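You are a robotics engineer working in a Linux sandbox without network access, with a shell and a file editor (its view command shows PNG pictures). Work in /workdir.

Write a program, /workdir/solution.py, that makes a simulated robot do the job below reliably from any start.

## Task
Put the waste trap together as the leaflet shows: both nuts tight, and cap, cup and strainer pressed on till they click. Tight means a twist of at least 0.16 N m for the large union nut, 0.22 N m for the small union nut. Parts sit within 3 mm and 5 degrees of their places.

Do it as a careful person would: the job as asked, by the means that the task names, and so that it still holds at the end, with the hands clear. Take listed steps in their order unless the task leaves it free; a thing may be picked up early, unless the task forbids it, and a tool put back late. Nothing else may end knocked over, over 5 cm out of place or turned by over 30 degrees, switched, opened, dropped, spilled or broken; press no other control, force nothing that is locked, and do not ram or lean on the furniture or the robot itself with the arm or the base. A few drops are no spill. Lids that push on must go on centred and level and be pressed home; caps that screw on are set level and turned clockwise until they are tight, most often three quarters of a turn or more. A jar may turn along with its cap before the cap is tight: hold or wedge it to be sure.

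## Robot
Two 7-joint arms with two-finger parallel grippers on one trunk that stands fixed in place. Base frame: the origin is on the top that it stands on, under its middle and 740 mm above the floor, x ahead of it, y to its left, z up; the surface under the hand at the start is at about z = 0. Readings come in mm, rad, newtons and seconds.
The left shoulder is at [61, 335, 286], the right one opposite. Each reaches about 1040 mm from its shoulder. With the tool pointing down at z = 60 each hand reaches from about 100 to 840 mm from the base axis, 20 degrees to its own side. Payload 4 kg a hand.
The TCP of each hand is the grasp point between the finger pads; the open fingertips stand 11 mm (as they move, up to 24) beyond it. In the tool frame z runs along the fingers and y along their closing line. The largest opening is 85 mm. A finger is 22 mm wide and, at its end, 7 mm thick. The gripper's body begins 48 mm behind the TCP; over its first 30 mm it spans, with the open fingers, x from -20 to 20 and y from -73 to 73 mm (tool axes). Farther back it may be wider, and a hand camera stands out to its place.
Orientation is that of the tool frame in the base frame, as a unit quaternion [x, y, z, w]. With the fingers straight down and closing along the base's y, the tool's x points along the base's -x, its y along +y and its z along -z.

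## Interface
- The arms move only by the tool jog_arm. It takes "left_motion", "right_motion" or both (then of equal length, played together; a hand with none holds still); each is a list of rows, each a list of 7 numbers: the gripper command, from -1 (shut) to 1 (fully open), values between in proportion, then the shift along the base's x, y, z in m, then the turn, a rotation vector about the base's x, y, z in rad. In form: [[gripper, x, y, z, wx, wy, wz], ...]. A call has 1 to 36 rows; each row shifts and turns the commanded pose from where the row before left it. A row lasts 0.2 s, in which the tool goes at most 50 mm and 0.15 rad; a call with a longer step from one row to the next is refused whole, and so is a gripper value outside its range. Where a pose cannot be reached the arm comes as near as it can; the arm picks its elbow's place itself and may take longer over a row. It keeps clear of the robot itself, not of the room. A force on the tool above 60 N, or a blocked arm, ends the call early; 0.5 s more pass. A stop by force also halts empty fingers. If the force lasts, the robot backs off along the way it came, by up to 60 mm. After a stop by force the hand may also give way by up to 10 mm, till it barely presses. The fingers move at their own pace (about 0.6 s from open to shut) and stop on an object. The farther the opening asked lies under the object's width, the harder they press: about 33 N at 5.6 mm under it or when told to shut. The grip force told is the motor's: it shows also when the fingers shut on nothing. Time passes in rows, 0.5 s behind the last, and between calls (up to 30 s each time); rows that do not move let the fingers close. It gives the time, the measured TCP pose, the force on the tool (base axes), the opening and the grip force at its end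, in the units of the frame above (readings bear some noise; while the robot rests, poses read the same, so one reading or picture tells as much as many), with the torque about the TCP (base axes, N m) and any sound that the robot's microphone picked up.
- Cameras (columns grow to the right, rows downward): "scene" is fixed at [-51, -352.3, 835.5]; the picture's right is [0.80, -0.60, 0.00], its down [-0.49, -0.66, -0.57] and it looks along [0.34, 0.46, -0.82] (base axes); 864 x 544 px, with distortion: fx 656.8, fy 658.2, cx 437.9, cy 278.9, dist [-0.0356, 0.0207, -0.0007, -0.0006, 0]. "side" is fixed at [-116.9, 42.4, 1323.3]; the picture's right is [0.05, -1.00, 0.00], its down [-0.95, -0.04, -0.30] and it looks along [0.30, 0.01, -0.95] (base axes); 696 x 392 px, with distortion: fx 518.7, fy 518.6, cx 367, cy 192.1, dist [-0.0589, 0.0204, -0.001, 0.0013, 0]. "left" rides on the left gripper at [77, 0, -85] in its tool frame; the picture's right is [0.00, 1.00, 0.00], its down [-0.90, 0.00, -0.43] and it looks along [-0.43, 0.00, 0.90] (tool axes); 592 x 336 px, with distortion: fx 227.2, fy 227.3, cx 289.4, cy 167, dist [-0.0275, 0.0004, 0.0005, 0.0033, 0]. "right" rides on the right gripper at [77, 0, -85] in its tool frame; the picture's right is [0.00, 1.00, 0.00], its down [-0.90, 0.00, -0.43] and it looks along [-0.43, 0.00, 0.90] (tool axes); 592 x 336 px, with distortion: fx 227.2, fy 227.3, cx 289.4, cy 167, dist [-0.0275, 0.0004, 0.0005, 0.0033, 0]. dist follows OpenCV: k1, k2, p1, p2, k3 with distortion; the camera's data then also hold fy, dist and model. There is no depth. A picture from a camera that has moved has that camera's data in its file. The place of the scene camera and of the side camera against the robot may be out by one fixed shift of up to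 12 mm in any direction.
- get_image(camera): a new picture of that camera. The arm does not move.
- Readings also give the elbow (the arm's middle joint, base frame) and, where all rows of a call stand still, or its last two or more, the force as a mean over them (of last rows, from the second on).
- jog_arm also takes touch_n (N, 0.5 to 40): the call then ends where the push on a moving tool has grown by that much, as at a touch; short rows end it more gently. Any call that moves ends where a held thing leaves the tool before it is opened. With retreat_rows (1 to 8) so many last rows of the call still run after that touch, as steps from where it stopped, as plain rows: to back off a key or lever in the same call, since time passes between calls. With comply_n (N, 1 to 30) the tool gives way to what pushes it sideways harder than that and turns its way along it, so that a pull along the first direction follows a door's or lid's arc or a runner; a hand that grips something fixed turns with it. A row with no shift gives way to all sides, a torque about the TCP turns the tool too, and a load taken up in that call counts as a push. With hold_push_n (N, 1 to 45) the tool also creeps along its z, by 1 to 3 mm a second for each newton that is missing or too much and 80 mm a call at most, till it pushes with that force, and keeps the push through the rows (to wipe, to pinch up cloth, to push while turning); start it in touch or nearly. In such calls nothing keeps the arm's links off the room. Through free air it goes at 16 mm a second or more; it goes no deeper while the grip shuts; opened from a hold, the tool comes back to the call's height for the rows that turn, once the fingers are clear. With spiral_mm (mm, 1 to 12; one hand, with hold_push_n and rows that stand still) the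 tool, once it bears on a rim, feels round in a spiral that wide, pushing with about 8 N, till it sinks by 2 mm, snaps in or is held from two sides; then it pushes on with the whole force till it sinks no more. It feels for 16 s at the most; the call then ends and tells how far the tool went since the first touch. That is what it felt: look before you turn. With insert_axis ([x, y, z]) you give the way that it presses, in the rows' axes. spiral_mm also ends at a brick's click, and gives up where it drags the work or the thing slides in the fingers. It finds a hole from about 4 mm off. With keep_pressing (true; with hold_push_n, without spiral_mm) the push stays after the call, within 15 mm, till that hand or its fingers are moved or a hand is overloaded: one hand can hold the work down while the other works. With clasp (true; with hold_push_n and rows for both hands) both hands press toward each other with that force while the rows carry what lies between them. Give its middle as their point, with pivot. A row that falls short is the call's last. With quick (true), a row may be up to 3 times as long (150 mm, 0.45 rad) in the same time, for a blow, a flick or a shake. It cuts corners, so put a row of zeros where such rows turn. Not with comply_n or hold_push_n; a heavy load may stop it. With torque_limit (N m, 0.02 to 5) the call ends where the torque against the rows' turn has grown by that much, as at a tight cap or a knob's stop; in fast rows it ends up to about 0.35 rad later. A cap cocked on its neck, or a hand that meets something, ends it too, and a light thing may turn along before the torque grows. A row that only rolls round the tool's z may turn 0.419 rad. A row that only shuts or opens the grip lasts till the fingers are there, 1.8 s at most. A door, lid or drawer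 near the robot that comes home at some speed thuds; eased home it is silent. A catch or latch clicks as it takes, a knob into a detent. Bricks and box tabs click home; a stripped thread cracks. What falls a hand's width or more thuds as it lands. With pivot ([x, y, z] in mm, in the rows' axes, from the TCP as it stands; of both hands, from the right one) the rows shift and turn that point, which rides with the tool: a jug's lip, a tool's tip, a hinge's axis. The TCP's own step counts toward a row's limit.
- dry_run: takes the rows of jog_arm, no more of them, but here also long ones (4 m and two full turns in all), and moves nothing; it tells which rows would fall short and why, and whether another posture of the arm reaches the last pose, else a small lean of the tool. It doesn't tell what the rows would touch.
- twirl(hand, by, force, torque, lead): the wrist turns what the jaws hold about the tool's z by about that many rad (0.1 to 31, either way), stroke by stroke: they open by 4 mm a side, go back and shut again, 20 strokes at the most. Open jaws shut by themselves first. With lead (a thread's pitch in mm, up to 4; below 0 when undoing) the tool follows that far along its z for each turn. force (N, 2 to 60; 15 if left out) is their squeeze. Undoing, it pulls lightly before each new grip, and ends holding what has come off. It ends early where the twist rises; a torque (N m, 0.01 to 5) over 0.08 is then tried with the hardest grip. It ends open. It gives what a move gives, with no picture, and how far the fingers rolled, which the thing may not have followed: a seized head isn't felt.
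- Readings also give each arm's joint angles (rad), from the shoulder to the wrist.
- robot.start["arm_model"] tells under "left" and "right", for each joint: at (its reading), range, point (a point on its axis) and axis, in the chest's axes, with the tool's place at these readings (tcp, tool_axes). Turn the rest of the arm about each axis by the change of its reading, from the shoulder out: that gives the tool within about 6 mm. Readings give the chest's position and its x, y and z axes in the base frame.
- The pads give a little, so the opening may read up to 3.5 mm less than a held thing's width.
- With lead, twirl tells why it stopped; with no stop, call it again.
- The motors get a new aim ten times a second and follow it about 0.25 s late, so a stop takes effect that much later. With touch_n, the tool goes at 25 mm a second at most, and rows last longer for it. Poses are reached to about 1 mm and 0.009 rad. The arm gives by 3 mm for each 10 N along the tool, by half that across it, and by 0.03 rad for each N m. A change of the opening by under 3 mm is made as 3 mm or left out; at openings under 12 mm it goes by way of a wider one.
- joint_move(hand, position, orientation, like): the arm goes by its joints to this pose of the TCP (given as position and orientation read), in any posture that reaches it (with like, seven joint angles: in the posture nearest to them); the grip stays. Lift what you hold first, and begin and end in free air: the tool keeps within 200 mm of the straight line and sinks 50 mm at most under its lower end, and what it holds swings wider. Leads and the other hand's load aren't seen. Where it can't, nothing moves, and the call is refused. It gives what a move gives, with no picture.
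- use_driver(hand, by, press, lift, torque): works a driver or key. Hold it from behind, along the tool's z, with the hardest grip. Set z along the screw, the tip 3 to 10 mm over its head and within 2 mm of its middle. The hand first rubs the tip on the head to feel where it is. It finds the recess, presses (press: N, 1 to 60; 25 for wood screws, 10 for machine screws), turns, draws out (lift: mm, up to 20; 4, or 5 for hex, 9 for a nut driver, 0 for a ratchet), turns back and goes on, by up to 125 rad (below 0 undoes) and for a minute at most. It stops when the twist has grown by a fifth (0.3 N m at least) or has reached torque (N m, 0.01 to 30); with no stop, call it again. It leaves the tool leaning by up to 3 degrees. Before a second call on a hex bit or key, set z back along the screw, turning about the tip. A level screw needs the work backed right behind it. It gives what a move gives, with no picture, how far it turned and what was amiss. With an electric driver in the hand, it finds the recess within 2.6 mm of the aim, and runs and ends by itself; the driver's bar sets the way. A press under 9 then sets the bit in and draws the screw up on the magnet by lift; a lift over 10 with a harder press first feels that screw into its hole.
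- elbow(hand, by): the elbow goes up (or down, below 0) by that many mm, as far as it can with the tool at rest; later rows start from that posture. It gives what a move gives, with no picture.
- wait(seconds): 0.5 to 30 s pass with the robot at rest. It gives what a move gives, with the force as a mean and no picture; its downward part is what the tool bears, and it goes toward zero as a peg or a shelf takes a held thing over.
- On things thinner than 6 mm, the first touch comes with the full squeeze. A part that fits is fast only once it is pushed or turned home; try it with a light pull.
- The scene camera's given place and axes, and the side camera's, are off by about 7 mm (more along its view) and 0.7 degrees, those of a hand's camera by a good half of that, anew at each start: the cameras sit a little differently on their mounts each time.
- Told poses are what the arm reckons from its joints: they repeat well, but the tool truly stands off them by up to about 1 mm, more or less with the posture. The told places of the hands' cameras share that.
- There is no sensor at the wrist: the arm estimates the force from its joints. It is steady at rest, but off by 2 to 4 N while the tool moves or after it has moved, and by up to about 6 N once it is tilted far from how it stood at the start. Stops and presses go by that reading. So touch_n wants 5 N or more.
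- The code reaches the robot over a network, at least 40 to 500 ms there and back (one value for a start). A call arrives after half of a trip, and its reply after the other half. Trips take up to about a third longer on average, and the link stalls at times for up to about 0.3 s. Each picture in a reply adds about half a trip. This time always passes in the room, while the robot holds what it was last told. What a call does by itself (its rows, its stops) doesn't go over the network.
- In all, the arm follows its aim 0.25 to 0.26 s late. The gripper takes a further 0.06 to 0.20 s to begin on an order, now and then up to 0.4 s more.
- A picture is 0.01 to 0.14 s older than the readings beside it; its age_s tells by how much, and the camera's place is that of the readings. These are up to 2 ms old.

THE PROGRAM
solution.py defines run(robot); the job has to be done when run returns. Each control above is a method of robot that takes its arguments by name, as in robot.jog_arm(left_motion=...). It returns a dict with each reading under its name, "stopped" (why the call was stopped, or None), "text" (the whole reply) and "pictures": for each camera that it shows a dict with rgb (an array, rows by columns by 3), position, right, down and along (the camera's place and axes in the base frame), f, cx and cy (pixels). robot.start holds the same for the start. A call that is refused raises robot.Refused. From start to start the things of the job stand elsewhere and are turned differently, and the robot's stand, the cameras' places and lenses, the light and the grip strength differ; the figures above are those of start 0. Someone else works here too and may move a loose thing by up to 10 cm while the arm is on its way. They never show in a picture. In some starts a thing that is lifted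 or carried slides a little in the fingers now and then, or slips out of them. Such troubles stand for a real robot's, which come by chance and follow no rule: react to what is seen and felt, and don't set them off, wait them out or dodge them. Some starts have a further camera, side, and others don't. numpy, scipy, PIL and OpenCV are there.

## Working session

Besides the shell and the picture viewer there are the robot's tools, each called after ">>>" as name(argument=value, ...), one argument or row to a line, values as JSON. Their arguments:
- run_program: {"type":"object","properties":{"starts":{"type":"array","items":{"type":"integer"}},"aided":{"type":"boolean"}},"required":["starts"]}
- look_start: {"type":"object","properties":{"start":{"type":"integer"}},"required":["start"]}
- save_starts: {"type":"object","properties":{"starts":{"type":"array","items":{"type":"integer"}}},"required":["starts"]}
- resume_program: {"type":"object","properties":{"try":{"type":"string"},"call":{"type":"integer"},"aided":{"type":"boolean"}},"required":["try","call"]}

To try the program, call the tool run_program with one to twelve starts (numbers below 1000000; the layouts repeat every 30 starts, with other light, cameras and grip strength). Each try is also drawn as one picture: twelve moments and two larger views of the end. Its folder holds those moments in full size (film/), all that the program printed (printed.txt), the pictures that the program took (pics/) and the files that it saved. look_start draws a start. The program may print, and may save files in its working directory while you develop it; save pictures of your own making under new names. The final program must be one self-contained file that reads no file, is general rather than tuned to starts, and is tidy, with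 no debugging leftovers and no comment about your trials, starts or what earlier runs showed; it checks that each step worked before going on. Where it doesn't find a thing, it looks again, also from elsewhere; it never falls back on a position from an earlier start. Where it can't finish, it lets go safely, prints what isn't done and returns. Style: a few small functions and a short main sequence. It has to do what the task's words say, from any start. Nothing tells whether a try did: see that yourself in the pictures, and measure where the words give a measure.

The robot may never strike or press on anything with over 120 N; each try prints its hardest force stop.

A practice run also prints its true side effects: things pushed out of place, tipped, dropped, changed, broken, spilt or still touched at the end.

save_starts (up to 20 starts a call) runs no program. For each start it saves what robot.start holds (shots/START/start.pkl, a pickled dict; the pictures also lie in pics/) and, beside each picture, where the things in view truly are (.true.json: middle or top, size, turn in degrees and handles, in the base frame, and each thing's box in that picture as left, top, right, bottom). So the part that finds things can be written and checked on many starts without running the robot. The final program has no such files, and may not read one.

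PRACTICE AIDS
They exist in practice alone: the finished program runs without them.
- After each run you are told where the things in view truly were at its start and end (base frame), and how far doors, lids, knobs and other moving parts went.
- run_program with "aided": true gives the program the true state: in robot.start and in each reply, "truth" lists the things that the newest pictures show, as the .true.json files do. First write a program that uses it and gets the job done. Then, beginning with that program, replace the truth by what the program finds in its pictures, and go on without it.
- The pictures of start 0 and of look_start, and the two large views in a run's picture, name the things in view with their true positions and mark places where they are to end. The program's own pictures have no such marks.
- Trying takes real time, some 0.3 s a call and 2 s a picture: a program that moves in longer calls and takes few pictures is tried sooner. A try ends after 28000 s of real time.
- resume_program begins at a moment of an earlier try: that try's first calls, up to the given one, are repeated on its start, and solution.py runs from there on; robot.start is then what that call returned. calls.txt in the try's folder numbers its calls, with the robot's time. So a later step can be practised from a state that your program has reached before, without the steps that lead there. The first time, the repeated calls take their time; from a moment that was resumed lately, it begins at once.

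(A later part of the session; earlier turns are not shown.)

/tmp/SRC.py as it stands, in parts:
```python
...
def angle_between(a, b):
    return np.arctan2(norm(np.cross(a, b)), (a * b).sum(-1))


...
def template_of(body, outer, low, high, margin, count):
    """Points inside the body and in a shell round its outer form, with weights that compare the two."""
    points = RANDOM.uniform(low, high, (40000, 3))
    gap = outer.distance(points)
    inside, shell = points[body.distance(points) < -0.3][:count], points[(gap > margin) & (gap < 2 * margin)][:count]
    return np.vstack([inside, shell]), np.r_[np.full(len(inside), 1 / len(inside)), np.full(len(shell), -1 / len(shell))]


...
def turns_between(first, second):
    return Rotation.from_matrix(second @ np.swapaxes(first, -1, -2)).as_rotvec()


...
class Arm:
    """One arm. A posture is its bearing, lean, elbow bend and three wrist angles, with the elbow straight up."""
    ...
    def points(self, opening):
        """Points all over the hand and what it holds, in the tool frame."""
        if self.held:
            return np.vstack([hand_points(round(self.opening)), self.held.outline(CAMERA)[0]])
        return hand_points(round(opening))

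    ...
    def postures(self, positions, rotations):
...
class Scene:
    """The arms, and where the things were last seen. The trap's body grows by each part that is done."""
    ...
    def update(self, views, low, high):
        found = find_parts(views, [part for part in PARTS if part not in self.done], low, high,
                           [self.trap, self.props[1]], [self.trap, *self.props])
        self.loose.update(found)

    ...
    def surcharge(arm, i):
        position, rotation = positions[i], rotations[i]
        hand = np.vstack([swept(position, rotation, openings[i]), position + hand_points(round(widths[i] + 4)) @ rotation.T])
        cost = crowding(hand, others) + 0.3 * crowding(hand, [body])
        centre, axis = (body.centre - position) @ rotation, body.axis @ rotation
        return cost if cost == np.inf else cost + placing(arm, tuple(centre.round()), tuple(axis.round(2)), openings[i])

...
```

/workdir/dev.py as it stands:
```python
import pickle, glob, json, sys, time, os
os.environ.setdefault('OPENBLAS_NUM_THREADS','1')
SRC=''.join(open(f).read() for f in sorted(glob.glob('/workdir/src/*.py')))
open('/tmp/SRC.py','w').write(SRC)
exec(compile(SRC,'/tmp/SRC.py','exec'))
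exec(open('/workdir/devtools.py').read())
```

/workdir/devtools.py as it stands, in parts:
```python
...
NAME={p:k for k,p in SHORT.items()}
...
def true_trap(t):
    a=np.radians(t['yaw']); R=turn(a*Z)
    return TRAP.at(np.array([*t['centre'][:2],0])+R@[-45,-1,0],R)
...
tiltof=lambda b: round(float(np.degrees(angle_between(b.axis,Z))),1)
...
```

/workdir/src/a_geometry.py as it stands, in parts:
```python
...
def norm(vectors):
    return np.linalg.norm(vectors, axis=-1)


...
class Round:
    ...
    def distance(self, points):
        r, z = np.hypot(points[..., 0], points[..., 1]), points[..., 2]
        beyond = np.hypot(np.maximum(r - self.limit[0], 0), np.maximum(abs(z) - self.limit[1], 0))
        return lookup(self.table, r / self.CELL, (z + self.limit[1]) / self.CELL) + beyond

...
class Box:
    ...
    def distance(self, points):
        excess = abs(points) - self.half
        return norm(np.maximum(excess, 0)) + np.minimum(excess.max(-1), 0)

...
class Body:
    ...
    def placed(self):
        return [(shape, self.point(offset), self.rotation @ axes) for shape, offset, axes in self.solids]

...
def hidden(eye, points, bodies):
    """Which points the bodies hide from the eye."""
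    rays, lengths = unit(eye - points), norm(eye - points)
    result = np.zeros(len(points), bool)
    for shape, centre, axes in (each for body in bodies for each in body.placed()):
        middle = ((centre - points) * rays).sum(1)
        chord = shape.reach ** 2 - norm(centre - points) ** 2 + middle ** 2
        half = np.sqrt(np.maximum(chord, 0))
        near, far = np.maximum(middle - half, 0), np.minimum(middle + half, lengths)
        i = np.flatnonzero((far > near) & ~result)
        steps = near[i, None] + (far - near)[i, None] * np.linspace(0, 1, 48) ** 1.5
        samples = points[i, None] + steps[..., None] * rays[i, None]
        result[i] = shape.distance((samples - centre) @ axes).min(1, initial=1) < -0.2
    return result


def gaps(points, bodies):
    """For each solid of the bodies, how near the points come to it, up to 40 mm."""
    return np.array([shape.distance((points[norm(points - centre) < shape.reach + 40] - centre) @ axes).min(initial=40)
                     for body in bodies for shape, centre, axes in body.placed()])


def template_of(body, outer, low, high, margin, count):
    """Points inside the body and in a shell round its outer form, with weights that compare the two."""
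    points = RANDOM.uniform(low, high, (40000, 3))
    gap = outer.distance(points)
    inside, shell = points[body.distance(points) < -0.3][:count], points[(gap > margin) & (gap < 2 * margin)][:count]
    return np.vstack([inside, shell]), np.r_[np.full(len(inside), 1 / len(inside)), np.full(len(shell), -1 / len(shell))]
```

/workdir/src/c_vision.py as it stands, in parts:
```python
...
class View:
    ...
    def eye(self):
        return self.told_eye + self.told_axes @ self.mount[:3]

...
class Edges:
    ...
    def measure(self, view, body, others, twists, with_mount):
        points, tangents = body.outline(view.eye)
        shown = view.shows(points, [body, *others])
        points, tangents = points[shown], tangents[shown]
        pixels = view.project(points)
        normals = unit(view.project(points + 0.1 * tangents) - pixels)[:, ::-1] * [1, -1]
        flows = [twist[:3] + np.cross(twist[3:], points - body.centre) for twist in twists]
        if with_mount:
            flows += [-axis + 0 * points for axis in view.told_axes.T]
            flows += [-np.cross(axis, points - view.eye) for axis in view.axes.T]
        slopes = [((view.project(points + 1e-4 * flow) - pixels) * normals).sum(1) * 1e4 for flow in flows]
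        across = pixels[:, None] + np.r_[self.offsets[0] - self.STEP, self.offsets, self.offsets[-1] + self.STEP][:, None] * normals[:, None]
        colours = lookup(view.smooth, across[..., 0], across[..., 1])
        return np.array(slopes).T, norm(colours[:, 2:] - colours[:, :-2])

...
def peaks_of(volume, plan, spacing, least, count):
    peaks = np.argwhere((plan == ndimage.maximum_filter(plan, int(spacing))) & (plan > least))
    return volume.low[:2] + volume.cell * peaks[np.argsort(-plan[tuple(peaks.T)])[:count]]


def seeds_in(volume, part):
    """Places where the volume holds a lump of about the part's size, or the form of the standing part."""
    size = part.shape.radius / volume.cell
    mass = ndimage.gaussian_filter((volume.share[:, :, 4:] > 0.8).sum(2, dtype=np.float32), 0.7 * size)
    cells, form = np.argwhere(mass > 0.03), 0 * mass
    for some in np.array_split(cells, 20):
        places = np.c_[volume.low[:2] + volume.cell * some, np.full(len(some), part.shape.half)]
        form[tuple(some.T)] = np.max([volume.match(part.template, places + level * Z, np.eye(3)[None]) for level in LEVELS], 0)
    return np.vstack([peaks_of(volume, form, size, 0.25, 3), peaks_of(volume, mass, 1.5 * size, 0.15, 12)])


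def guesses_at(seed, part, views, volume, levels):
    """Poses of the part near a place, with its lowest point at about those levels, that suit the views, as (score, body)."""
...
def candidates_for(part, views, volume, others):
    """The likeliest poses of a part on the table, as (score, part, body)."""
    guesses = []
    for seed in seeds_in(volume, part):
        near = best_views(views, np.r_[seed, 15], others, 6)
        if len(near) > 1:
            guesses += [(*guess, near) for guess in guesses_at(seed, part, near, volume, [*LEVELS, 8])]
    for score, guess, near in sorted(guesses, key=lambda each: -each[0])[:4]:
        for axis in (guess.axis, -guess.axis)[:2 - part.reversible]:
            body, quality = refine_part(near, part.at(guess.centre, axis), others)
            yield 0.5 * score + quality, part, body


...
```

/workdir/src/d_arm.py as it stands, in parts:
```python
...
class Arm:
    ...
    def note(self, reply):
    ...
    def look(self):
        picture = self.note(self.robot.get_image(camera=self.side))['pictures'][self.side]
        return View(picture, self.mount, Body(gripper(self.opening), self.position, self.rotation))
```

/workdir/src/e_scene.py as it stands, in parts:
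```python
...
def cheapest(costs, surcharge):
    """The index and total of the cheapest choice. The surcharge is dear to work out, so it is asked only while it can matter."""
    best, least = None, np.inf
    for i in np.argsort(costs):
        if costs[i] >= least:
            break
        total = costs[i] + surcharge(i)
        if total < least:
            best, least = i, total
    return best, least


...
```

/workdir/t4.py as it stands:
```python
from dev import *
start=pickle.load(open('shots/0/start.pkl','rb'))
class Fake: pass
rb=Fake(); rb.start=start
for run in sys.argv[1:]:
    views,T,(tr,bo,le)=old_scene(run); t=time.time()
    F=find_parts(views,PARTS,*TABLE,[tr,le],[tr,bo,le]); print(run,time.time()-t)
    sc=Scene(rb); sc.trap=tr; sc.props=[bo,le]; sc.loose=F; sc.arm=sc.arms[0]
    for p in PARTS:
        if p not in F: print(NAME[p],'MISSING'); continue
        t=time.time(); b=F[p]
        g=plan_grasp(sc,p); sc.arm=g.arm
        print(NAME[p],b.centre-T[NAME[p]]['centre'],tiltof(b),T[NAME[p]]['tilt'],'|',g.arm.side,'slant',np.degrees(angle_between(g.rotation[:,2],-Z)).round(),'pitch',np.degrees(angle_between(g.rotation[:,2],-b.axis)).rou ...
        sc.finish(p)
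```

```bash
cd /workdir; python - <<'E'
p='src/a_geometry.py'; s=open(p).read()
s=s.replace("    return np.linalg.norm(vectors, axis=-1)","    return np.sqrt(np.einsum('...i,...i', vectors, vectors))")
s=s.replace("np.minimum(excess.max(-1), 0)","np.minimum(np.maximum(np.maximum(excess[..., 0], excess[..., 1]), excess[..., 2]), 0)")
s=s.replace('''        steps = near[i, None] + (far - near)[i, None] * np.linspace(0, 1, 48) ** 1.5
        samples = points[i, None] + steps[..., None] * rays[i, None]
        result[i] = shape.distance((samples - centre) @ axes).min(1, initial=1) < -0.2
''','''        if len(i):
            steps = near[i, None] + (far - near)[i, None] * np.linspace(0, 1, 48) ** 1.5
            samples = ((points[i] - centre) @ axes)[:, None] + steps[..., None] * (rays[i] @ axes)[:, None]
            result[i] = shape.distance(samples).min(1) < -0.2
''')
i=s.index("def gaps("); j=s.index("def template_of")
s=s[:i]+'''def gaps(points, bodies):
    """For each solid of the bodies, how near the points come to it; only roughly where that is far."""
    def gap(shape, centre, axes):
        rough = shape.distance((points[::23] - centre) @ axes).min()
        return rough if rough > 60 else shape.distance((points - centre) @ axes).min()

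    return np.array([gap(*each) for body in bodies for each in body.placed()])


'''+s[j:]
open(p,'w').write(s)
p='src/c_vision.py'; s=open(p).read()
s=s.replace('''    return np.vstack([peaks_of(volume, form, size, 0.25, 3), peaks_of(volume, mass, 1.5 * size, 0.15, 12)])''','''    seeds = np.vstack([peaks_of(volume, form, size, 0.25, 3), peaks_of(volume, mass, 1.5 * size, 0.15, 12)])
    return [seed for i, seed in enumerate(seeds) if all(norm(seeds[:i] - seed) > 6)]''')
s=s.replace("guesses_at(seed, part, near, volume, [*LEVELS, 8])","guesses_at(seed, part, near[:4], volume, [*LEVELS, 8])")
s=s.replace("[:4]:\n        for axis","[:3]:\n        for axis")
open(p,'w').write(s)
p='src/e_scene.py'; s=open(p).read()
s=s.replace('''    best, least = None, np.inf
    for i in np.argsort(costs):
        if costs[i] >= least:
            break
        total = costs[i] + surcharge(i)
        if total < least:
            best, least = i, total
''','''    best, least, floor = None, np.inf, 4
    for i in np.argsort(costs):
        if costs[i] + 0.7 * floor >= least:
            break
        extra = surcharge(i)
        floor = min(floor, extra)
        if costs[i] + extra < least:
            best, least = i, costs[i] + extra
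''')
open(p,'w').write(s)
E
python -m cProfile -s tottime t4.py 023_start12 | grep -v "^ *$" | sed -n 1,28p | cut -c1-140
```

```text
023_start12 39.16008973121643
hose [-0.14 -0.75  0.  ] 0.0 0 | left slant 0.0 pitch 0.0 16.0 [-0.94  0.87  1.33  0.    0.94  1.42] 0.2
pipe [-0.13 -0.15 -0.5 ] 0.0 0 | left slant 0.0 pitch 0.0 16.0 [-0.63  0.61  1.9   0.    0.63  1.46] 0.2
red [-1.18 -0.16 -0.5 ] 0.0 0 | left slant 0.0 pitch 0.0 16.0 [-1.25  0.87  1.45 -0.    0.82  1.63] 1.2
blue [-0.79 -0.45 -0.5 ] 0.0 0 | right slant 0.0 pitch 0.0 16.0 [ 1.12  0.83  1.55  0.    0.76 -1.5 ] 1.0
lnut [-1.6  -0.17 -0.5 ] 0.0 0 | right slant 0.0 pitch 0.0 16.0 [ 1.26  0.77  1.66  0.    0.71 -0.57] 0.4
snut [-0.54 -0.77  0.73] 18.0 18 | left slant 18.0 pitch 0.0 16.0 [-1.58  0.8   1.68  0.51  0.68  1.31] 0.2
cap [-0.82 -0.96  0.  ] 0.0 0 | left slant 0.0 pitch 0.0 16.0 [-1.09  0.9   1.36  0.    0.88  2.06] 0.2
cup [-1.02 -0.61  0.  ] 0.0 0 | left slant 0.0 pitch 0.0 16.0 [-0.35  0.55  2.11  0.    0.49  1.48] 0.2
gasket [-1.   -0.75 -0.5 ] 0.0 0 | right slant 0.0 pitch 0.0 15.999999999999998 [ 1.22  0.96  1.2   0.    0.98 -1.39] 1.2
strainer [-0.54 -0.62  0.  ] 0.0 0 | right slant 0.0 pitch 0.0 16.0 [ 0.19  0.52  2.23  0.    0.4  -1.65] 0.2
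         10274279 function calls (10257968 primitive calls) in 45.888 seconds
   Ordered by: internal time
   ncalls  tottime  percall  cumtime  percall filename:lineno(function)
    10075    7.318    0.001   11.834    0.001 SRC.py:399(fit)
     2970    6.148    0.002    6.148    0.002 {warpPerspective}
     3175    4.644    0.001    5.197    0.002 SRC.py:441(match)
        3    2.215    0.738    9.636    3.212 SRC.py:427(__init__)
     3380    2.120    0.001    4.895    0.001 SRC.py:176(hidden)
    20643    2.050    0.000    3.089    0.000 SRC.py:80(distance)
    22297    1.860    0.000    1.860    0.000 {remap}
    21309    1.039    0.000    4.299    0.000 SRC.py:195(gap)
   171148    1.022    0.000    1.022    0.000 {method 'reduce' of 'numpy.ufunc' objects}
   157552    0.821    0.000    0.821    0.000 {method 'astype' of 'numpy.ndarray' objects}
   199779    0.777    0.000    0.777    0.000 {built-in method numpy._core._multiarray_umath.c_einsum}
    22275    0.775    0.000    2.981    0.000 SRC.py:49(lookup)
    41009    0.713    0.000    2.297    0.000 numeric.py:1556(cross)
      768    0.655    0.001    3.139    0.004 SRC.py:489(scores)
```

```bash
cd /workdir; cat > hooks.py <<'E'
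import functools, traceback, inspect as _inspect
_LOG=open('log.txt','w',buffering=1); _PK=open('views.pkl','wb'); _S=dict(t=0,stack=[],n=0,truth={},scene=None,part=None,calls=0)
def log(*a): print(f"{_S['t']:6.1f}",' '*len(_S['stack']),*a,file=_LOG)
def _fmt(x):
    if isinstance(x,Part): return NAME[x]
    if isinstance(x,Body): return f'<{x.centre.round(1)} t{tiltof(x)}>'
    if isinstance(x,Grasp): return f'G({x.arm.side} {x.position.round(1)} slant {np.degrees(angle_between(x.rotation[:,2],-Z)):.0f} open {x.opening:.0f} {x.arm.postures(x.position[None],x.rotation[None])[0]})'
    if isinstance(x,(tuple,)): return '('+', '.join(map(_fmt,x))+')'
    if isinstance(x,(float,np.floating)): return f'{x:.2f}'
    if isinstance(x,(bool,np.bool_,int,str)): return str(x)
    if isinstance(x,np.ndarray) and x.size<=9: return str(x.round(1).ravel())
    if isinstance(x,dict): return '{'+', '.join(f'{_fmt(k)}:{_fmt(v)}' for k,v in x.items())+'}'
    return ''
def _wrap(f,name,enter=True):
    @functools.wraps(f)
    def g(*a,**k):
        for x in a:
            if isinstance(x,Scene): _S['scene']=x
            if isinstance(x,Part) and name=='install': _S['part']=x
        if enter: log('>',name,*[s for s in map(_fmt,a) if s],f"[call {_S['calls']}]")
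        _S['stack'].append(name)
        try: r=f(*a,**k)
        except Mishap as e: _S['stack'].pop(); log('!',name,e.args[0]); raise
        _S['stack'].pop()
        if _fmt(r): log('<',name,_fmt(r))
        return r
    return g
for _n in 'install advance recover pick_up put_on set_down line_up lower press screw take_off'.split():
    if _n in globals(): globals()[_n]=_wrap(globals()[_n],_n)
for _n in 'plan_grasp find_parts agreement plan_parking seated engaged'.split():
    if _n in globals(): globals()[_n]=_wrap(globals()[_n],_n,False)
for _n in 'survey search calibrate confirm inspect track_trap'.split(): setattr(Scene,_n,_wrap(getattr(Scene,_n),_n))
Scene.offset=_wrap(Scene.offset,'offset',False)
_refine=refine
def refine(views,body,twists,spread,others=(),mount=None,search=True):
    r,q=_refine(views,body,twists,spread,others,mount,search)
    if 'find_parts' not in _S['stack'] and search:
        log(f'refine v{[v.n for v in views][-4:]} solids {len(body.solids)} {_fmt(r)} d{(r.centre-body.centre).round(1)} rot{np.degrees(turns_between(body.rotation,r.rotation)).round(1)} q {q:.2f}','' if mount is None else mount*[1,1,1,57,57,57])
        pickle.dump(('fit',[v.n for v in views],list(_S['stack']),_S['part'] and NAME[_S['part']],len(body.solids),r.centre,r.rotation,q),_PK); _PK.flush()
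    return r,q
_note=Arm.note
def _note2(self,reply):
    _note(self,reply); _S['t']=reply['time_s']; _S['reply']=reply; _S['calls']+=reply['time_s']>0
    if reply['time_s']>0 and not reply.get('pictures'):
        extra=[l[:160] for l in reply['text'].split('\n') if not l.startswith(('left_','right_','time_s','chest','left joints','right joints','truth','stops so far'))]
        log('.',self.side[0],self.position,'f',self.force,'w',self.opening,self.squeeze,'q3 %.1f q7 %.1f'%(self.joints[2],self.joints[6]),extra or '')
    return reply
Arm.note=_note2
_look=Arm.look
def _look2(self):
    v=_look(self); v.n=_S['n']; _S['n']+=1; r=_S['reply']; T={t['name']:t for t in r.get('truth',[])}; _S['truth'].update(T)
    pickle.dump(('view',dict(n=v.n,tag=list(_S['stack']),part=_S['part'] and NAME[_S['part']],side=self.side,pic=r['pictures'][self.side],P=self.position,R=self.rotation,w=self.opening,truth=T,mount=self.mount.copy())),_PK); _PK.flush()
    t=_S['part'] and T.get(_S['part'].name); tr=T.get('bottle trap')
    log('view',v.n,t and (t['centre'],t['tilt']) or '',tr and ('trap',true_trap(tr).centre.round(1),tr['yaw']) or '')
    return v
Arm.look=_look2
_run=run
def run(robot):
    t=time.time()
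    try: (globals().get('experiment') or _run)(robot)
    except Exception: log(traceback.format_exc()); print(traceback.format_exc()[-500:])
    print('sim',_S['t'],'real',round(time.time()-t),'cpu',round(time.process_time()),'views',_S['n'])
E
cat > solution.py <<'E'
exec(open('/workdir/dev.py').read().replace("/tmp/SRC.py","SRC.py"))
exec(open('/workdir/hooks.py').read())
E
cp solution.py wrapper.py
```

```text
(no output)
```

>>> run_program(
  starts=[30,42],
  aided=true,
)

```text
start 30: the program ran to its end; ended at 13 s after 4 calls; force stops 0; side effects: none; picture: runs/024_start30/film.png
truly, at the start (base frame, mm): bottle trap middle [276.0, 46.0, 61.0], turned 95.0 degrees; tail pipe middle [408.0, 142.0, 51.0], turned 115.0 degrees; hose tail middle [438.0, 7.0, 39.0], turned -130.0 degrees; large sealing ring middle [290.0, 240.0, 13.0], turned -90.0 degrees; small sealing ring middle [402.0, -148.0, 13.0], turned -175.0 degrees; sink gasket middle [255.0, 315.0, 19.0], turned -90.0 degrees; large union nut middle [215.0, 240.0, 22.0], turned -90.0 degrees; small union nut middle [167.0, -90.0, 22.0], turned -18.0 degrees; blanking cap middle [251.0, -172.0, 17.0], turned 20.0 degrees; waste cup middle [401.0, 358.0, 32.0], turned 136.0 degrees; sink strainer middle [318.0, -174.0, 27.0], turned -174.0 degrees; waste trap leaflet middle [565.0, 80.0, 133.0], turned -90.0 degrees; green work board middle [295.0, 80.0, 12.0], turned -90.0 degrees
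truly, at the end (base frame, mm): bottle trap middle [276.0, 46.0, 61.0], turned 95.0 degrees; tail pipe middle [408.0, 142.0, 51.0], turned 115.0 degrees; hose tail middle [438.0, 7.0, 39.0], turned -130.0 degrees; large sealing ring middle [290.0, 240.0, 13.0], turned -90.0 degrees; small sealing ring middle [402.0, -148.0, 13.0], turned -175.0 degrees; sink gasket middle [255.0, 315.0, 19.0], turned -90.0 degrees; large union nut middle [215.0, 240.0, 22.0], turned -90.0 degrees; small union nut middle [167.0, -90.0, 22.0], turned -18.0 degrees; blanking cap middle [251.0, -172.0, 17.0], turned 20.0 degrees; waste cup middle [401.0, 358.0, 32.0], turned 136.0 degrees; sink strainer middle [318.0, -174.0, 27.0], turned -174.0 degrees; green work board middle [295.0, 80.0, 12.0], turned -90.0 degrees; waste trap leaflet middle [565.0, 80.0, 133.0], turned -90.0 degrees
(self.robot.get_image(camera=self.side))['pictures'][self.side]
              ~~~~~~~~~^^^^^^^^^^^^^^^^^^^^^^^^^^^^^^^^^^^^^^^^
  File "<string>", line 43, in _note2
  File "SRC.py", line 657, in note
    self.position, self.force, self.joints = (
    ^^^^^^^^^^^^^^^^^^^^^^^^^^^^^^^^^^^^^^
  File "SRC.py", line 658, in <genexpr>
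    np.array(reply[f'{self.side}_{key}'], float) for key in ('position', 'ft_force', 'joint angles'))
             ~~~~~^^^^^^^^^^^^^^^^^^^^^^
KeyError: 'left_position'

sim 12.0 real 20 cpu 1 views 0

start 42: the program ran to its end; ended at 15 s after 4 calls; force stops 0; side effects: none; picture: runs/024_start42/film.png
truly, at the start (base frame, mm): bottle trap middle [250.0, 8.0, 61.0], turned -12.0 degrees; tail pipe middle [404.0, 83.0, 51.0], turned 34.0 degrees; hose tail middle [401.0, -128.0, 47.0], turned 108.0 degrees; large sealing ring middle [290.0, 140.0, 13.0], turned -90.0 degrees; small sealing ring middle [237.0, -189.0, 13.0], turned -36.0 degrees; sink gasket middle [255.0, 215.0, 19.0], turned -90.0 degrees; large union nut middle [215.0, 140.0, 22.0], turned -90.0 degrees; small union nut middle [155.0, -174.0, 19.0], turned -55.0 degrees; blanking cap middle [328.0, -171.0, 17.0], turned 24.0 degrees; waste cup middle [405.0, 210.0, 32.0], turned -3.0 degrees; sink strainer middle [384.0, -273.0, 27.0], turned 148.0 degrees; waste trap leaflet middle [564.0, -69.0, 133.0], turned -91.0 degrees; green work board middle [295.0, -20.0, 12.0], turned -90.0 degrees
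truly, at the end (base frame, mm): bottle trap middle [250.0, 8.0, 61.0], turned -12.0 degrees; tail pipe middle [404.0, 83.0, 51.0], turned 34.0 degrees; hose tail middle [401.0, -128.0, 47.0], turned 108.0 degrees; large sealing ring middle [290.0, 140.0, 13.0], turned -90.0 degrees; small sealing ring middle [237.0, -189.0, 13.0], turned -36.0 degrees; sink gasket middle [255.0, 215.0, 19.0], turned -90.0 degrees; large union nut middle [215.0, 140.0, 22.0], turned -90.0 degrees; small union nut middle [155.0, -174.0, 19.0], turned -55.0 degrees; blanking cap middle [328.0, -171.0, 17.0], turned 24.0 degrees; waste cup middle [405.0, 210.0, 32.0], turned -3.0 degrees; sink strainer middle [384.0, -273.0, 27.0], turned 148.0 degrees; green work board middle [295.0, -20.0, 12.0], turned -90.0 degrees; waste trap leaflet middle [564.0, -69.0, 133.0], turned -91.0 degrees
(self.robot.get_image(camera=self.side))['pictures'][self.side]
              ~~~~~~~~~^^^^^^^^^^^^^^^^^^^^^^^^^^^^^^^^^^^^^^^^
  File "<string>", line 43, in _note2
  File "SRC.py", line 657, in note
    self.position, self.force, self.joints = (
    ^^^^^^^^^^^^^^^^^^^^^^^^^^^^^^^^^^^^^^
  File "SRC.py", line 658, in <genexpr>
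    np.array(reply[f'{self.side}_{key}'], float) for key in ('position', 'ft_force', 'joint angles'))
             ~~~~~^^^^^^^^^^^^^^^^^^^^^^
KeyError: 'left_position'

sim 14.8 real 22 cpu 1 views 0
```

```bash
cd /workdir; python - <<'E'
p='src/d_arm.py'; s=open(p).read()
s=s.replace("self.note(self.robot.get_image(camera=self.side))['pictures']","self.robot.get_image(camera=self.side)['pictures']")
open(p,'w').write(s)
p='hooks.py'; s=open(p).read()
s=s.replace("    v=_look(self); v.n=_S['n']; _S['n']+=1; r=_S['reply'];","""    rb=self.robot
    class P:
        def get_image(_,**k): _S['reply']=rb.get_image(**k); _S['calls']+=1; return _S['reply']
    self.robot=P(); v=_look(self); self.robot=rb; v.n=_S['n']; _S['n']+=1; r=_S['reply'];""")
open(p,'w').write(s)
E
```

```text
(no output)
```

>>> run_program(
  starts=[30,42],
  aided=true,
)

```text
start 30: the program ran to its end; ended at 73 s after 35 calls; force stops 0; side effects: none; picture: runs/025_start30/film.png
truly, at the start (base frame, mm): bottle trap middle [276.0, 46.0, 61.0], turned 95.0 degrees; tail pipe middle [408.0, 142.0, 51.0], turned 115.0 degrees; hose tail middle [438.0, 7.0, 39.0], turned -130.0 degrees; large sealing ring middle [290.0, 240.0, 13.0], turned -90.0 degrees; small sealing ring middle [402.0, -148.0, 13.0], turned -175.0 degrees; sink gasket middle [255.0, 315.0, 19.0], turned -90.0 degrees; large union nut middle [215.0, 240.0, 22.0], turned -90.0 degrees; small union nut middle [167.0, -90.0, 22.0], turned -18.0 degrees; blanking cap middle [251.0, -172.0, 17.0], turned 20.0 degrees; waste cup middle [401.0, 358.0, 32.0], turned 136.0 degrees; sink strainer middle [318.0, -174.0, 27.0], turned -174.0 degrees; waste trap leaflet middle [565.0, 80.0, 133.0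], turned -90.0 degrees; green work board middle [295.0, 80.0, 12.0], turned -90.0 degrees
truly, at the end (base frame, mm): bottle trap middle [276.0, 46.0, 61.0], turned 95.0 degrees; tail pipe middle [408.0, 142.0, 51.0], turned 115.0 degrees; hose tail middle [438.0, 7.0, 39.0], turned -130.0 degrees; large sealing ring middle [290.0, 240.0, 13.0], turned -90.0 degrees; small sealing ring middle [402.0, -148.0, 13.0], turned -175.0 degrees; sink gasket middle [255.0, 315.0, 19.0], turned -90.0 degrees; large union nut middle [215.0, 240.0, 22.0], turned -90.0 degrees; small union nut middle [167.0, -90.0, 22.0], turned -18.0 degrees; blanking cap middle [251.0, -172.0, 17.0], turned 20.0 degrees; waste cup middle [401.0, 358.0, 32.0], turned 136.0 degrees; sink strainer middle [318.0, -174.0, 27.0], turned -174.0 degrees; tea towel middle [499.0, 754.0, 19.0], its own corners [[497.0, 874.0, 1.0], [452.0, 782.0, 1.0], [536.0, 627.0, 1.0], [449.0, 702.0, 21.0]], 20% lying open; green work board middle [295.0, 80.0, 12.0], turned -90.0 degrees
29, in find_standing
    layers = [template_of(model, model, (-160, -310, level), (190, 310, level), 7, 100) for level in levels]
              ~~~~~~~~~~~^^^^^^^^^^^^^^^^^^^^^^^^^^^^^^^^^^^^^^^^^^^^^^^^^^^^^^^^^^^^^^
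  File "SRC.py", line 207, in template_of
    return np.vstack([inside, shell]), np.r_[np.full(len(inside), 1 / len(inside)), np.full(len(shell), -1 / len(shell))]
                                                                  ~~^~~~~~~~~~~~~
ZeroDivisionError: division by zero

sim 72.4 real 106 cpu 4 views 16

start 42: the program ran to its end; ended at 85 s after 43 calls; force stops 0; side effects: none; picture: runs/025_start42/film.png
truly, at the start (base frame, mm): bottle trap middle [250.0, 8.0, 61.0], turned -12.0 degrees; tail pipe middle [404.0, 83.0, 51.0], turned 34.0 degrees; hose tail middle [401.0, -128.0, 47.0], turned 108.0 degrees; large sealing ring middle [290.0, 140.0, 13.0], turned -90.0 degrees; small sealing ring middle [237.0, -189.0, 13.0], turned -36.0 degrees; sink gasket middle [255.0, 215.0, 19.0], turned -90.0 degrees; large union nut middle [215.0, 140.0, 22.0], turned -90.0 degrees; small union nut middle [155.0, -174.0, 19.0], turned -55.0 degrees; blanking cap middle [328.0, -171.0, 17.0], turned 24.0 degrees; waste cup middle [405.0, 210.0, 32.0], turned -3.0 degrees; sink strainer middle [384.0, -273.0, 27.0], turned 148.0 degrees; waste trap leaflet middle [564.0, -69.0, 133.0], turned -91.0 degrees; green work board middle [295.0, -20.0, 12.0], turned -90.0 degrees
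truly, at the end (base frame, mm): bottle trap middle [250.0, 8.0, 61.0], turned -12.0 degrees; tail pipe middle [404.0, 83.0, 51.0], turned 34.0 degrees; hose tail middle [401.0, -128.0, 47.0], turned 108.0 degrees; large sealing ring middle [290.0, 140.0, 13.0], turned -90.0 degrees; small sealing ring middle [237.0, -189.0, 13.0], turned -36.0 degrees; sink gasket middle [255.0, 215.0, 19.0], turned -90.0 degrees; large union nut middle [215.0, 140.0, 22.0], turned -90.0 degrees; small union nut middle [155.0, -174.0, 19.0], turned -55.0 degrees; blanking cap middle [328.0, -171.0, 17.0], turned 24.0 degrees; waste cup middle [405.0, 210.0, 32.0], turned -3.0 degrees; sink strainer middle [384.0, -273.0, 27.0], turned 148.0 degrees; waste trap leaflet middle [564.0, -69.0, 133.0], turned -91.0 degrees; green work board middle [295.0, -20.0, 12.0], turned -90.0 degrees; tea towel middle [499.0, 654.0, 19.0], its own corners [[498.0, 774.0, 1.0], [452.0, 682.0, 1.0], [536.0, 527.0, 1.0], [449.0, 602.0, 21.0]], 20% lying open
Traceback (most recent call last):
  File "<string>", line 63, in run
  File "SRC.py", line 1241, in run
    scene.survey()
    ~~~~~~~~~~~~^^
  File "<string>", line 22, in g
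  File "SRC.py", line 873, in survey
    self.calibrate(views)
    ~~~~~~~~~~~~~~^^^^^^^
  File "<string>", line 22, in g
  File "SRC.py", line 865, in calibrate
    raise Mishap('the trap does not show clearly')
<run_path>.Mishap: the trap does not show clearly

sim 85.1 real 127 cpu 6 views 20
```

```bash
cd /workdir; python - <<'E'
p='src/c_vision.py'; s=open(p).read()
s=s.replace("    layers = [template_of(model, model,","    model = model.at(0 * Z, np.eye(3))\n    layers = [template_of(model, model,")
open(p,'w').write(s)
E
cut -c1-170 runs/025_start30/log.txt | head -50
```

```text
   3.1  . l [309.7 540.2 340.5] f [1.2 1.2 1.5] w 85.2 0.0 q3 0.1 q7 1.7 
   7.1  . r [ 309.9 -540.2  339.7] f [-0.1  0.1 -0.2] w 85.2 0.0 q3 -0.1 q7 1.6 
   7.1  > survey [call 2]
  12.0   . l [307.5  60.  209.5] f [-0.1  1.2  1.1] w 85.2 0.1 q3 -0.7 q7 2.0 
  12.0   view 0  ('trap', array([280.9,   1.3,   0. ]), 95.0)
  15.2   . l [327.  338.9 210.1] f [-0.3 -0.3  1.3] w 85.2 0.0 q3 -0.4 q7 2.5 
  15.2   view 1  ('trap', array([280.9,   1.3,   0. ]), 95.0)
  18.5   . l [350.   55.7 209.2] f [-0.4  0.   0.1] w 85.2 0.1 q3 0.1 q7 0.8 
  18.5   view 2  ('trap', array([280.9,   1.3,   0. ]), 95.0)
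  22.3   . l [424.2 113.7 210.2] f [ 0.1 -1.3 -0.2] w 85.2 0.1 q3 0.4 q7 -0.2 
  22.3   view 3  ('trap', array([280.9,   1.3,   0. ]), 95.0)
  24.9   . l [407.4 284.  210.4] f [-0.9 -1.1 -0.9] w 85.2 0.0 q3 0.6 q7 -0.3 
  24.9   view 4  ('trap', array([280.9,   1.3,   0. ]), 95.0)
  28.2   . l [350.5 302.4 209.7] f [-0.1  0.6 -1.1] w 85.2 0.1 q3 0.8 q7 -1.5 
  28.2   view 5  ('trap', array([280.9,   1.3,   0. ]), 95.0)
  28.2   > calibrate [call 14]
  33.9    . l [230.1 -25.9 158.3] f [ 0.8 -0.9  0. ] w 85.2 0.0 q3 0.4 q7 -1.5 
  33.9    view 6  ('trap', array([280.9,   1.3,   0. ]), 95.0)
  38.4    . l [283.  -31.5 158.1] f [-1.3 -0.8  0.8] w 85.2 0.0 q3 -0.2 q7 0.5 
  38.4    view 7  ('trap', array([280.9,   1.3,   0. ]), 95.0)
  41.0    . l [269.3 163.3 157.5] f [ 0.  -2.7 -0.1] w 85.2 0.0 q3 -0.1 q7 0.9 
  41.0    view 8  ('trap', array([280.9,   1.3,   0. ]), 95.0)
  45.5    . l [299.6 120.  158.5] f [0.8 2.1 0.8] w 85.2 0.1 q3 0.2 q7 -1.1 
  45.5    view 9  ('trap', array([280.9,   1.3,   0. ]), 95.0)
  45.5    refine v[6, 7, 8, 9] solids 7 <[281.5  -0.9   0. ] t0.0> d[-0.9 -4.7  0. ] rot[ 0.   0.  -2.3] q 0.48 [7.56 0.52 9.74 0.39 0.05 0.07]
  45.5    refine v[6, 7, 8, 9] solids 7 <[281.5  -0.9   0. ] t0.0> d[0. 0. 0.] rot[ 0.  0. -0.] q 0.48 [7.39 0.36 9.81 0.34 0.11 0.1 ]
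  51.4   . l [310.  540.6 339.7] f [ 0.9 -3.1  0.5] w 85.2 0.1 q3 0.8 q7 1.7 
  56.4   . r [306.8 -59.8 210.3] f [-0.3 -0.3 -0.1] w 85.2 0.0 q3 -0.7 q7 2.0 
  56.4   view 10  ('trap', array([280.9,   1.3,   0. ]), 95.0)
  59.6   . r [ 326.9 -338.2  210.2] f [1.1 1.  0.1] w 85.2 0.1 q3 -0.4 q7 2.6 
  59.6   view 11  ('trap', array([280.9,   1.3,   0. ]), 95.0)
  62.9   . r [350.4 -56.6 209.3] f [-0.8  0.  -1.4] w 85.2 0.0 q3 0.1 q7 0.8 
  62.9   view 12  ('trap', array([280.9,   1.3,   0. ]), 95.0)
  66.4   . r [ 424.  -113.6  210.3] f [-0.8  0.9 -1.5] w 85.2 0.0 q3 0.5 q7 -0.2 
  66.4   view 13  ('trap', array([280.9,   1.3,   0. ]), 95.0)
  69.0   . r [ 407.7 -284.8  209.8] f [ 0.   0.6 -2.1] w 85.2 0.1 q3 0.6 q7 -0.3 
  69.0   view 14  ('trap', array([280.9,   1.3,   0. ]), 95.0)
  72.4   . r [ 350.3 -301.5  210. ] f [ 0.1 -0.3 -1.7] w 85.2 0.0 q3 0.9 q7 -1.5 
  72.4   view 15  ('trap', array([280.9,   1.3,   0. ]), 95.0)
  72.4   > calibrate [call 35]
  72.4    Traceback (most recent call last):
  File "<string>", line 63, in run
  File "SRC.py", line 1241, in run
    scene.survey()
    ~~~~~~~~~~~~^^
  File "<string>", line 22, in g
  File "SRC.py", line 873, in survey
    self.calibrate(views)
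    ~~~~~~~~~~~~~~^^^^^^^
  File "<string>", line 22, in g
```

>>> run_program(
  starts=[30],
  aided=true,
)

```text
start 30: the program ran to its end; ended at 434 s after 204 calls; force stops 0; side effects: none; picture: runs/026_start30/film.png
truly, at the start (base frame, mm): bottle trap middle [276.0, 46.0, 61.0], turned 95.0 degrees; tail pipe middle [408.0, 142.0, 51.0], turned 115.0 degrees; hose tail middle [438.0, 7.0, 39.0], turned -130.0 degrees; large sealing ring middle [290.0, 240.0, 13.0], turned -90.0 degrees; small sealing ring middle [402.0, -148.0, 13.0], turned -175.0 degrees; sink gasket middle [255.0, 315.0, 19.0], turned -90.0 degrees; large union nut middle [215.0, 240.0, 22.0], turned -90.0 degrees; small union nut middle [167.0, -90.0, 22.0], turned -18.0 degrees; blanking cap middle [251.0, -172.0, 17.0], turned 20.0 degrees; waste cup middle [401.0, 358.0, 32.0], turned 136.0 degrees; sink strainer middle [318.0, -174.0, 27.0], turned -174.0 degrees; waste trap leaflet middle [565.0, 80.0, 133.0], turned -90.0 degrees; green work board middle [295.0, 80.0, 12.0], turned -90.0 degrees
truly, at the end (base frame, mm): bottle trap middle [276.0, 46.0, 61.0], turned 95.0 degrees; tail pipe middle [281.0, 2.0, 131.0], turned 115.0 degrees; hose tail middle [272.0, 101.0, 127.0], turned -114.0 degrees; large sealing ring middle [290.0, 240.0, 13.0], turned -90.0 degrees; small sealing ring middle [402.0, -148.0, 13.0], turned -176.0 degrees; sink gasket middle [255.0, 315.0, 19.0], turned -90.0 degrees; large union nut middle [215.0, 240.0, 22.0], turned -90.0 degrees; small union nut middle [167.0, -90.0, 22.0], turned -18.0 degrees; blanking cap middle [251.0, -172.0, 17.0], turned 20.0 degrees; waste cup middle [401.0, 358.0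, 32.0], turned 136.0 degrees; sink strainer middle [318.0, -174.0, 27.0], turned -174.0 degrees; tea towel middle [499.0, 754.0, 19.0], its own corners [[497.0, 874.0, 1.0], [452.0, 782.0, 1.0], [536.0, 627.0, 1.0], [449.0, 702.0, 21.0]], 20% lying open
not done: ['small sealing ring', 'large sealing ring', 'large union nut', 'small union nut', 'blanking cap', 'waste cup', 'sink gasket', 'sink strainer']
sim 433.5 real 783 cpu 57 views 64
```

```bash
cd /workdir; sed -n '/find_parts/,$p' runs/026_start30/log.txt | sed "s/('trap', array(\(.*\)), \(.*\))/T\1 \2/" | cut -c1-200 | head -135
```

```text
  93.6   < find_parts {blue:<[290.2 237.9  12.5] t0.0>, red:<[ 402.2 -148.4   12.5] t0.0>, pipe:<[409.  139.9  50.5] t0.0>, strainer:<[ 318.1 -174.9   27. ] t0.0>, gasket:<[255.  313.   18.5] t0.0>, l
  93.6  > install hose [call 43]
  93.6   > advance hose [call 43]
  93.6     < offset (191.46, -88.00, 0.00)
  93.6    < engaged False
  93.6    > pick_up hose [call 43]
  93.6     < plan_grasp G(right [439.2   5.3  55.5] slant 0 open 37 [0.73 0.76 1.61 0.   0.77 1.52])
 125.8     . r [386.7  34.9 108.4] f [-0.2 -0.7 -1.5] w 85.2 0.0 q3 0.4 q7 -1.1 
 125.8     view 20 ([438.0, 7.0, 39.0], 0) T[280.9,   1.3,   0. ] 95.0
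 130.4     . r [440.   40.7 108.7] f [-0.1  0.3 -1.3] w 85.2 0.0 q3 -0.2 q7 0.7 
 130.4     view 21 ([438.0, 7.0, 39.0], 0) T[280.9,   1.3,   0. ] 95.0
 130.4     > confirm hose [call 47]
 130.4      refine v[20, 21] solids 1 <[437.8   6.2  39.4] t0.3> d[-1.4  0.9  0.4] rot[-0.  -0.3  0. ] q 0.47 
 130.4      < agreement 0.51
 130.4     < plan_grasp G(right [437.8   6.2  55.5] slant 0 open 37 [ 0.73  0.76  1.61  0.    0.77 -0.84])
 133.1     . r [437.9   6.2 110.9] f [-0.2  0.5 -1. ] w 37.6 0.0 q3 -0.2 q7 0.7 
 133.1     view 22 ([438.0, 7.0, 39.0], 0) T[280.9,   1.3,   0. ] 95.0
 133.1     > confirm hose [call 49]
 133.1      refine v[20, 21, 22] solids 1 <[437.8   6.2  39.7] t0.1> d[ 0.  -0.   0.7] rot[-0.1 -0.   0. ] q 0.45 
 133.1      < agreement 0.43
 136.7     . r [436.9   6.   55.8] f [ 0.  -0.4 -0.3] w 37.6 0.1 q3 -0.2 q7 0.7 
 138.1     . r [437.1   6.1  56.1] f [ 0.  -0.3 -0.2] w 20.8 41.3 q3 -0.2 q7 0.7 
 139.5     . r [438.1   5.5  81. ] f [-0.2  0.  -1. ] w 20.8 42.0 q3 -0.2 q7 0.7 
 139.5    > put_on hose [call 52]
 142.3     . r [272.   99.2 190.3] f [ 0.2 -0.1 -1.5] w 20.8 41.6 q3 -0.3 q7 0.6 
 142.3     > line_up hose [call 53]
 142.3      view 23 ([272.0, 101.0, 173.0], 0) T[280.9,   1.3,   0. ] 95.0
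 142.3      refine v[23] solids 1 <[271.9  99.7 173.4] t1.4> d[-0.2  0.5 -0.3] rot[-1.2 -0.3  0. ] q 0.38 
 142.3      > track_trap [call 54]
 142.3       refine v[23] solids 7 <[280.5   0.9   0. ] t0.0> d[-0.7  1.6  0. ] rot[ 0.   0.  -0.3] q 0.42 
 143.9      . r [272.4  99.8 191.1] f [-0.5  0.  -1.4] w 20.8 41.4 q3 -0.3 q7 0.6 
 143.9     > lower hose [call 55]
 147.0      . r [272.4 100.  144.3] f [-0.6 -0.4  0.7] w 20.8 42.2 q3 -0.3 q7 0.6 ["stopped in row 10 (right hand): the force on the tool changed by as much as was asked; the commanded pose now lies o
 147.0     < lower True
 148.3     . r [272.4 100.  144.2] f [-0.6 -0.1  0.1] w 32.8 0.0 q3 -0.3 q7 0.6 
 149.6     . r [272.  100.8 175.1] f [-0.5  1.2 -0.7] w 32.8 0.0 q3 -0.3 q7 0.6 
 149.6    < put_on True
 149.6    > inspect hose [call 58]
 151.3     . r [272.4  39.3 186.7] f [-1.4 -0.1 -0.2] w 85.2 0.1 q3 -0.2 q7 0.4 
 151.3     view 24 ([272.0, 101.0, 127.0], 0) T[280.9,   1.3,   0. ] 95.0
 156.3     . r [301.5  83.1 185.8] f [-0.3  1.1 -0.1] w 85.2 0.0 q3 0.3 q7 -1.4 
 156.3     view 25 ([272.0, 101.0, 127.0], 0) T[280.9,   1.3,   0. ] 95.0
 162.5     . r [242.  119.2 187.2] f [ 1.1  0.5 -1.2] w 85.2 0.0 q3 -0.5 q7 1.2 
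 162.5     view 26 ([272.0, 101.0, 127.0], 0) T[280.9,   1.3,   0. ] 95.0
 162.5     > track_trap [call 64]
 162.5      refine v[24, 25, 26] solids 7 <[280.7   0.3   0. ] t0.0> d[ 0.2 -0.6  0. ] rot[ 0.   0.  -0.1] q 0.48 
 162.5     refine v[24, 25, 26] solids 1 <[272.8  99.7 127.8] t0.6> d[ 0.3 -0.3  0.8] rot[-0.1 -0.6  0. ] q 0.47 
 162.5     < offset (0.43, 0.84, 0.01)
 162.5    < seated True
 162.5  < install True
 162.5  > install pipe [call 64]
 162.5   > advance pipe [call 64]
 162.5     < offset (189.62, -80.00, 0.00)
 162.5    < engaged False
 162.5    > pick_up pipe [call 64]
 162.5     < plan_grasp G(right [409.  139.9  67.7] slant 0 open 48 [ 0.94  0.89  1.26  0.    0.99 -1.42])
 166.3     . r [439.   87.3 120.4] f [0.6 0.5 0.2] w 85.2 0.0 q3 -0.4 q7 1.1 
 166.3     view 27 ([408.0, 142.0, 51.0], 0) T[280.9,   1.3,   0. ] 95.0
 171.4     . r [444.2 140.3 120.3] f [ 0.7  0.7 -0.1] w 85.2 0.1 q3 0.1 q7 -0.8 
 171.4     view 28 ([408.0, 142.0, 51.0], 0) T[280.9,   1.3,   0. ] 95.0
 171.4     > confirm pipe [call 68]
 171.4      refine v[27, 28] solids 1 <[408.  141.4  50.7] t0.2> d[-1.   1.5  0.2] rot[0.2 0.1 0. ] q 0.60 
 171.4      < agreement 0.63
 171.4     < plan_grasp G(right [408.  141.4  67.7] slant 0 open 48 [0.94 0.89 1.26 0.   0.99 0.94])
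 173.6     . r [407.7 141.5 124.1] f [-1.3  0.9 -1.3] w 48.0 0.0 q3 0.1 q7 -0.9 
 173.6     view 29 ([408.0, 142.0, 51.0], 0) T[280.9,   1.3,   0. ] 95.0
 173.6     > confirm pipe [call 70]
 173.6      refine v[27, 28, 29] solids 1 <[408.  141.4  50.9] t0.2> d[0.  0.  0.4] rot[ 0.2 -0.1  0. ] q 0.59 
 173.6      < agreement 0.59
 175.0     . r [408.2 141.1 122.3] f [-0.3  0.1 -1.5] w 48.0 0.1 q3 0.1 q7 -0.9 
 176.0     . r [407.7 142.  122.1] f [-0.8  0.2 -2.2] w 48.0 0.0 q3 0.1 q7 -0.9 
 177.0     . r [408.6 140.9 123.1] f [-0.9  0.3 -2. ] w 48.0 0.0 q3 0.1 q7 -0.9 
 180.3     . r [408.4 140.6  67.5] f [ 0.5 -0.7 -1.4] w 48.0 0.1 q3 0.1 q7 -0.9 
 182.2     . r [408.5 140.6  67.9] f [ 0.5 -0.7 -1. ] w 32.0 41.7 q3 0.1 q7 -0.9 
 183.6     . r [408.6 141.6  93.6] f [ 1.2 -0.1 -1.6] w 32.0 42.2 q3 0.1 q7 -0.9 
 183.6    > put_on pipe [call 76]
 186.7     . r [279.9  -0.4 247.4] f [ 0.   0.4 -1.2] w 32.0 41.6 q3 0.1 q7 -0.9 
 186.7     > line_up pipe [call 77]
 186.7      view 30 ([279.0, -1.0, 230.0], 1) T[280.9,   1.3,   0. ] 95.0
 186.7      refine v[30] solids 1 <[278.6  -1.4 230.2] t0.5> d[-1.3 -0.9  0. ] rot[-0.3  0.  -0. ] q 0.46 
 186.7      > track_trap [call 78]
 186.7       refine v[30] solids 8 <[281.2   0.4   0. ] t0.0> d[0.5 0.1 0. ] rot[0.  0.  0.4] q 0.42 
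 188.1      . r [283.4   1.4 247.1] f [-0.6  0.1 -1.5] w 32.0 41.4 q3 0.1 q7 -0.9 
 189.1      . r [282.1   1.1 247.9] f [-0.6  0.6 -1.4] w 32.0 41.7 q3 0.1 q7 -0.9 
 189.1      view 31 ([282.0, 1.0, 231.0], 1) T[280.9,   1.3,   0. ] 95.0
 189.1      refine v[31] solids 1 <[280.7   0.1 231. ] t0.5> d[-0.1 -0.1  0.4] rot[ 0.  0. -0.] q 0.42 
 189.1      > track_trap [call 81]
 189.1       refine v[31] solids 8 <[280.9   0.4   0. ] t0.0> d[-0.3  0.   0. ] rot[0. 0. 0.] q 0.40 
 190.6      . r [282.2   1.1 247.8] f [-0.5  0.6 -1.4] w 32.0 41.9 q3 0.1 q7 -0.9 
 191.6      . r [283.3   1.7 246.9] f [-0.7  0.2 -1. ] w 32.0 41.8 q3 0.1 q7 -0.9 
 192.5      . r [281.5   1.8 248. ] f [-0.7 -0.1 -1. ] w 32.0 41.7 q3 0.1 q7 -0.9 
 192.5     > lower pipe [call 84]
 197.7      . r [281.9   1.5 148.1] f [-0.1  0.5  1.1] w 32.0 41.8 q3 0.1 q7 -0.9 ["stopped in row 21 (right hand): the force on the tool changed by as much as was asked; the commanded pose now lies o
 197.7     < lower True
 198.9     . r [281.9   1.4 148. ] f [0.1 0.6 0.5] w 44.8 0.1 q3 0.1 q7 -0.9 
 200.1     . r [281.8   1.3 178. ] f [-0.1 -0.1 -1.6] w 44.8 0.1 q3 0.1 q7 -0.9 
 200.1    < put_on True
 200.1    > inspect pipe [call 87]
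 201.7     . r [219.7   0.3 190.2] f [ 0.  -1.3 -0.2] w 84.8 0.1 q3 0.1 q7 -1.1 
 201.7     view 32 ([281.0, 2.0, 131.0], 0) T[280.9,   1.3,   0. ] 95.0
 206.7     . r [264.3  30.9 190.1] f [-1.1 -0.5 -1.2] w 84.8 0.1 q3 -0.3 q7 0.9 
 206.7     view 33 ([281.0, 2.0, 131.0], 0) T[280.9,   1.3,   0. ] 95.0
 213.1     . r [298.4 -30.  190.8] f [-0.5  0.7 -2.4] w 84.8 0.1 q3 0.3 q7 -1.8 
 213.1     view 34 ([281.0, 2.0, 131.0], 0) T[280.9,   1.3,   0. ] 95.0
 213.1     > track_trap [call 93]
 213.1      refine v[32, 33, 34] solids 8 <[281.3   0.4   0. ] t0.0> d[0.4 0.1 0. ] rot[ 0.  0. -0.] q 0.42 
 213.1     refine v[32, 33, 34] solids 1 <[281.6   1.2 131.1] t0.6> d[0.2 0.8 0.6] rot[ 0.4 -0.4  0. ] q 0.57 
 213.1     < offset (0.80, 0.56, 0.01)
 213.1    < seated True
 213.1  < install True
 213.1  > install red [call 93]
 213.1   > advance red [call 93]
 213.1     < offset (280.31, -105.00, 0.00)
 213.1    < engaged False
 213.1    > pick_up red [call 93]
 213.1     < plan_grasp G(right [ 402.2 -148.4   33.4] slant 0 open 46 [0.5  0.64 2.04 0.   0.46 1.55])
 216.7     . r [372.7 -96.5  82.7] f [-0.6 -0.1 -0.8] w 84.8 0.0 q3 0.3 q7 -1.4 
 216.7     view 35 ([402.0, -148.0, 13.0], 0) T[280.9,   1.3,   0. ] 95.0
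 221.3     . r [ 419.4 -117.5   82.5] f [-0.5 -0.1 -0.2] w 84.8 0.1 q3 -0.3 q7 0.3 
 221.3     view 36 ([402.0, -148.0, 13.0], 0) T[280.9,   1.3,   0. ] 95.0
 221.3     > confirm red [call 97]
 221.3      refine v[35, 36] solids 1 <[ 401.8 -148.7   12.7] t1.2> d[-0.4 -0.3  0.2] rot[-0.1  1.2  0. ] q 0.71 
 221.3      < agreement 0.75
 221.3     < plan_grasp G(right [ 401.8 -148.7   33.4] slant 0 open 46 [ 0.5   0.64  2.05  0.    0.46 -0.55])
 223.9     . r [ 401.5 -148.9   88.6] f [ 0.2  0.1 -1.6] w 45.6 0.1 q3 -0.3 q7 0.3 
 223.9     view 37 ([402.0, -148.0, 13.0], 0) T[280.9,   1.3,   0. ] 95.0
 223.9     > confirm red [call 99]
 223.9      refine v[35, 36, 37] solids 1 <[ 401.7 -148.8   12.9] t1.6> d[-0.1 -0.1  0.4] rot[-0.3  1.6  0. ] q 0.71 
 223.9      < agreement 0.71
 227.5     . r [ 401.9 -148.9   33.7] f [-0.4  0.9 -0.5] w 45.6 0.2 q3 -0.2 q7 0.3 
 229.4     . r [ 401.9 -148.9   33.7] f [ 0.   1.  -0.4] w 27.2 1.2 q3 -0.2 q7 0.3 
 230.9     . r [ 401.5 -149.    58.3] f [ 0.2  1.  -1.6] w 26.8 0.0 q3 -0.2 q7 0.3 
 230.9    > put_on red [call 102]
 234.6     . r [272.3 100.5 220.2] f [-0.2  0.4 -1.6] w 26.8 0.0 q3 -0.5 q7 0.2 
 234.6     > line_up red [call 103]
```

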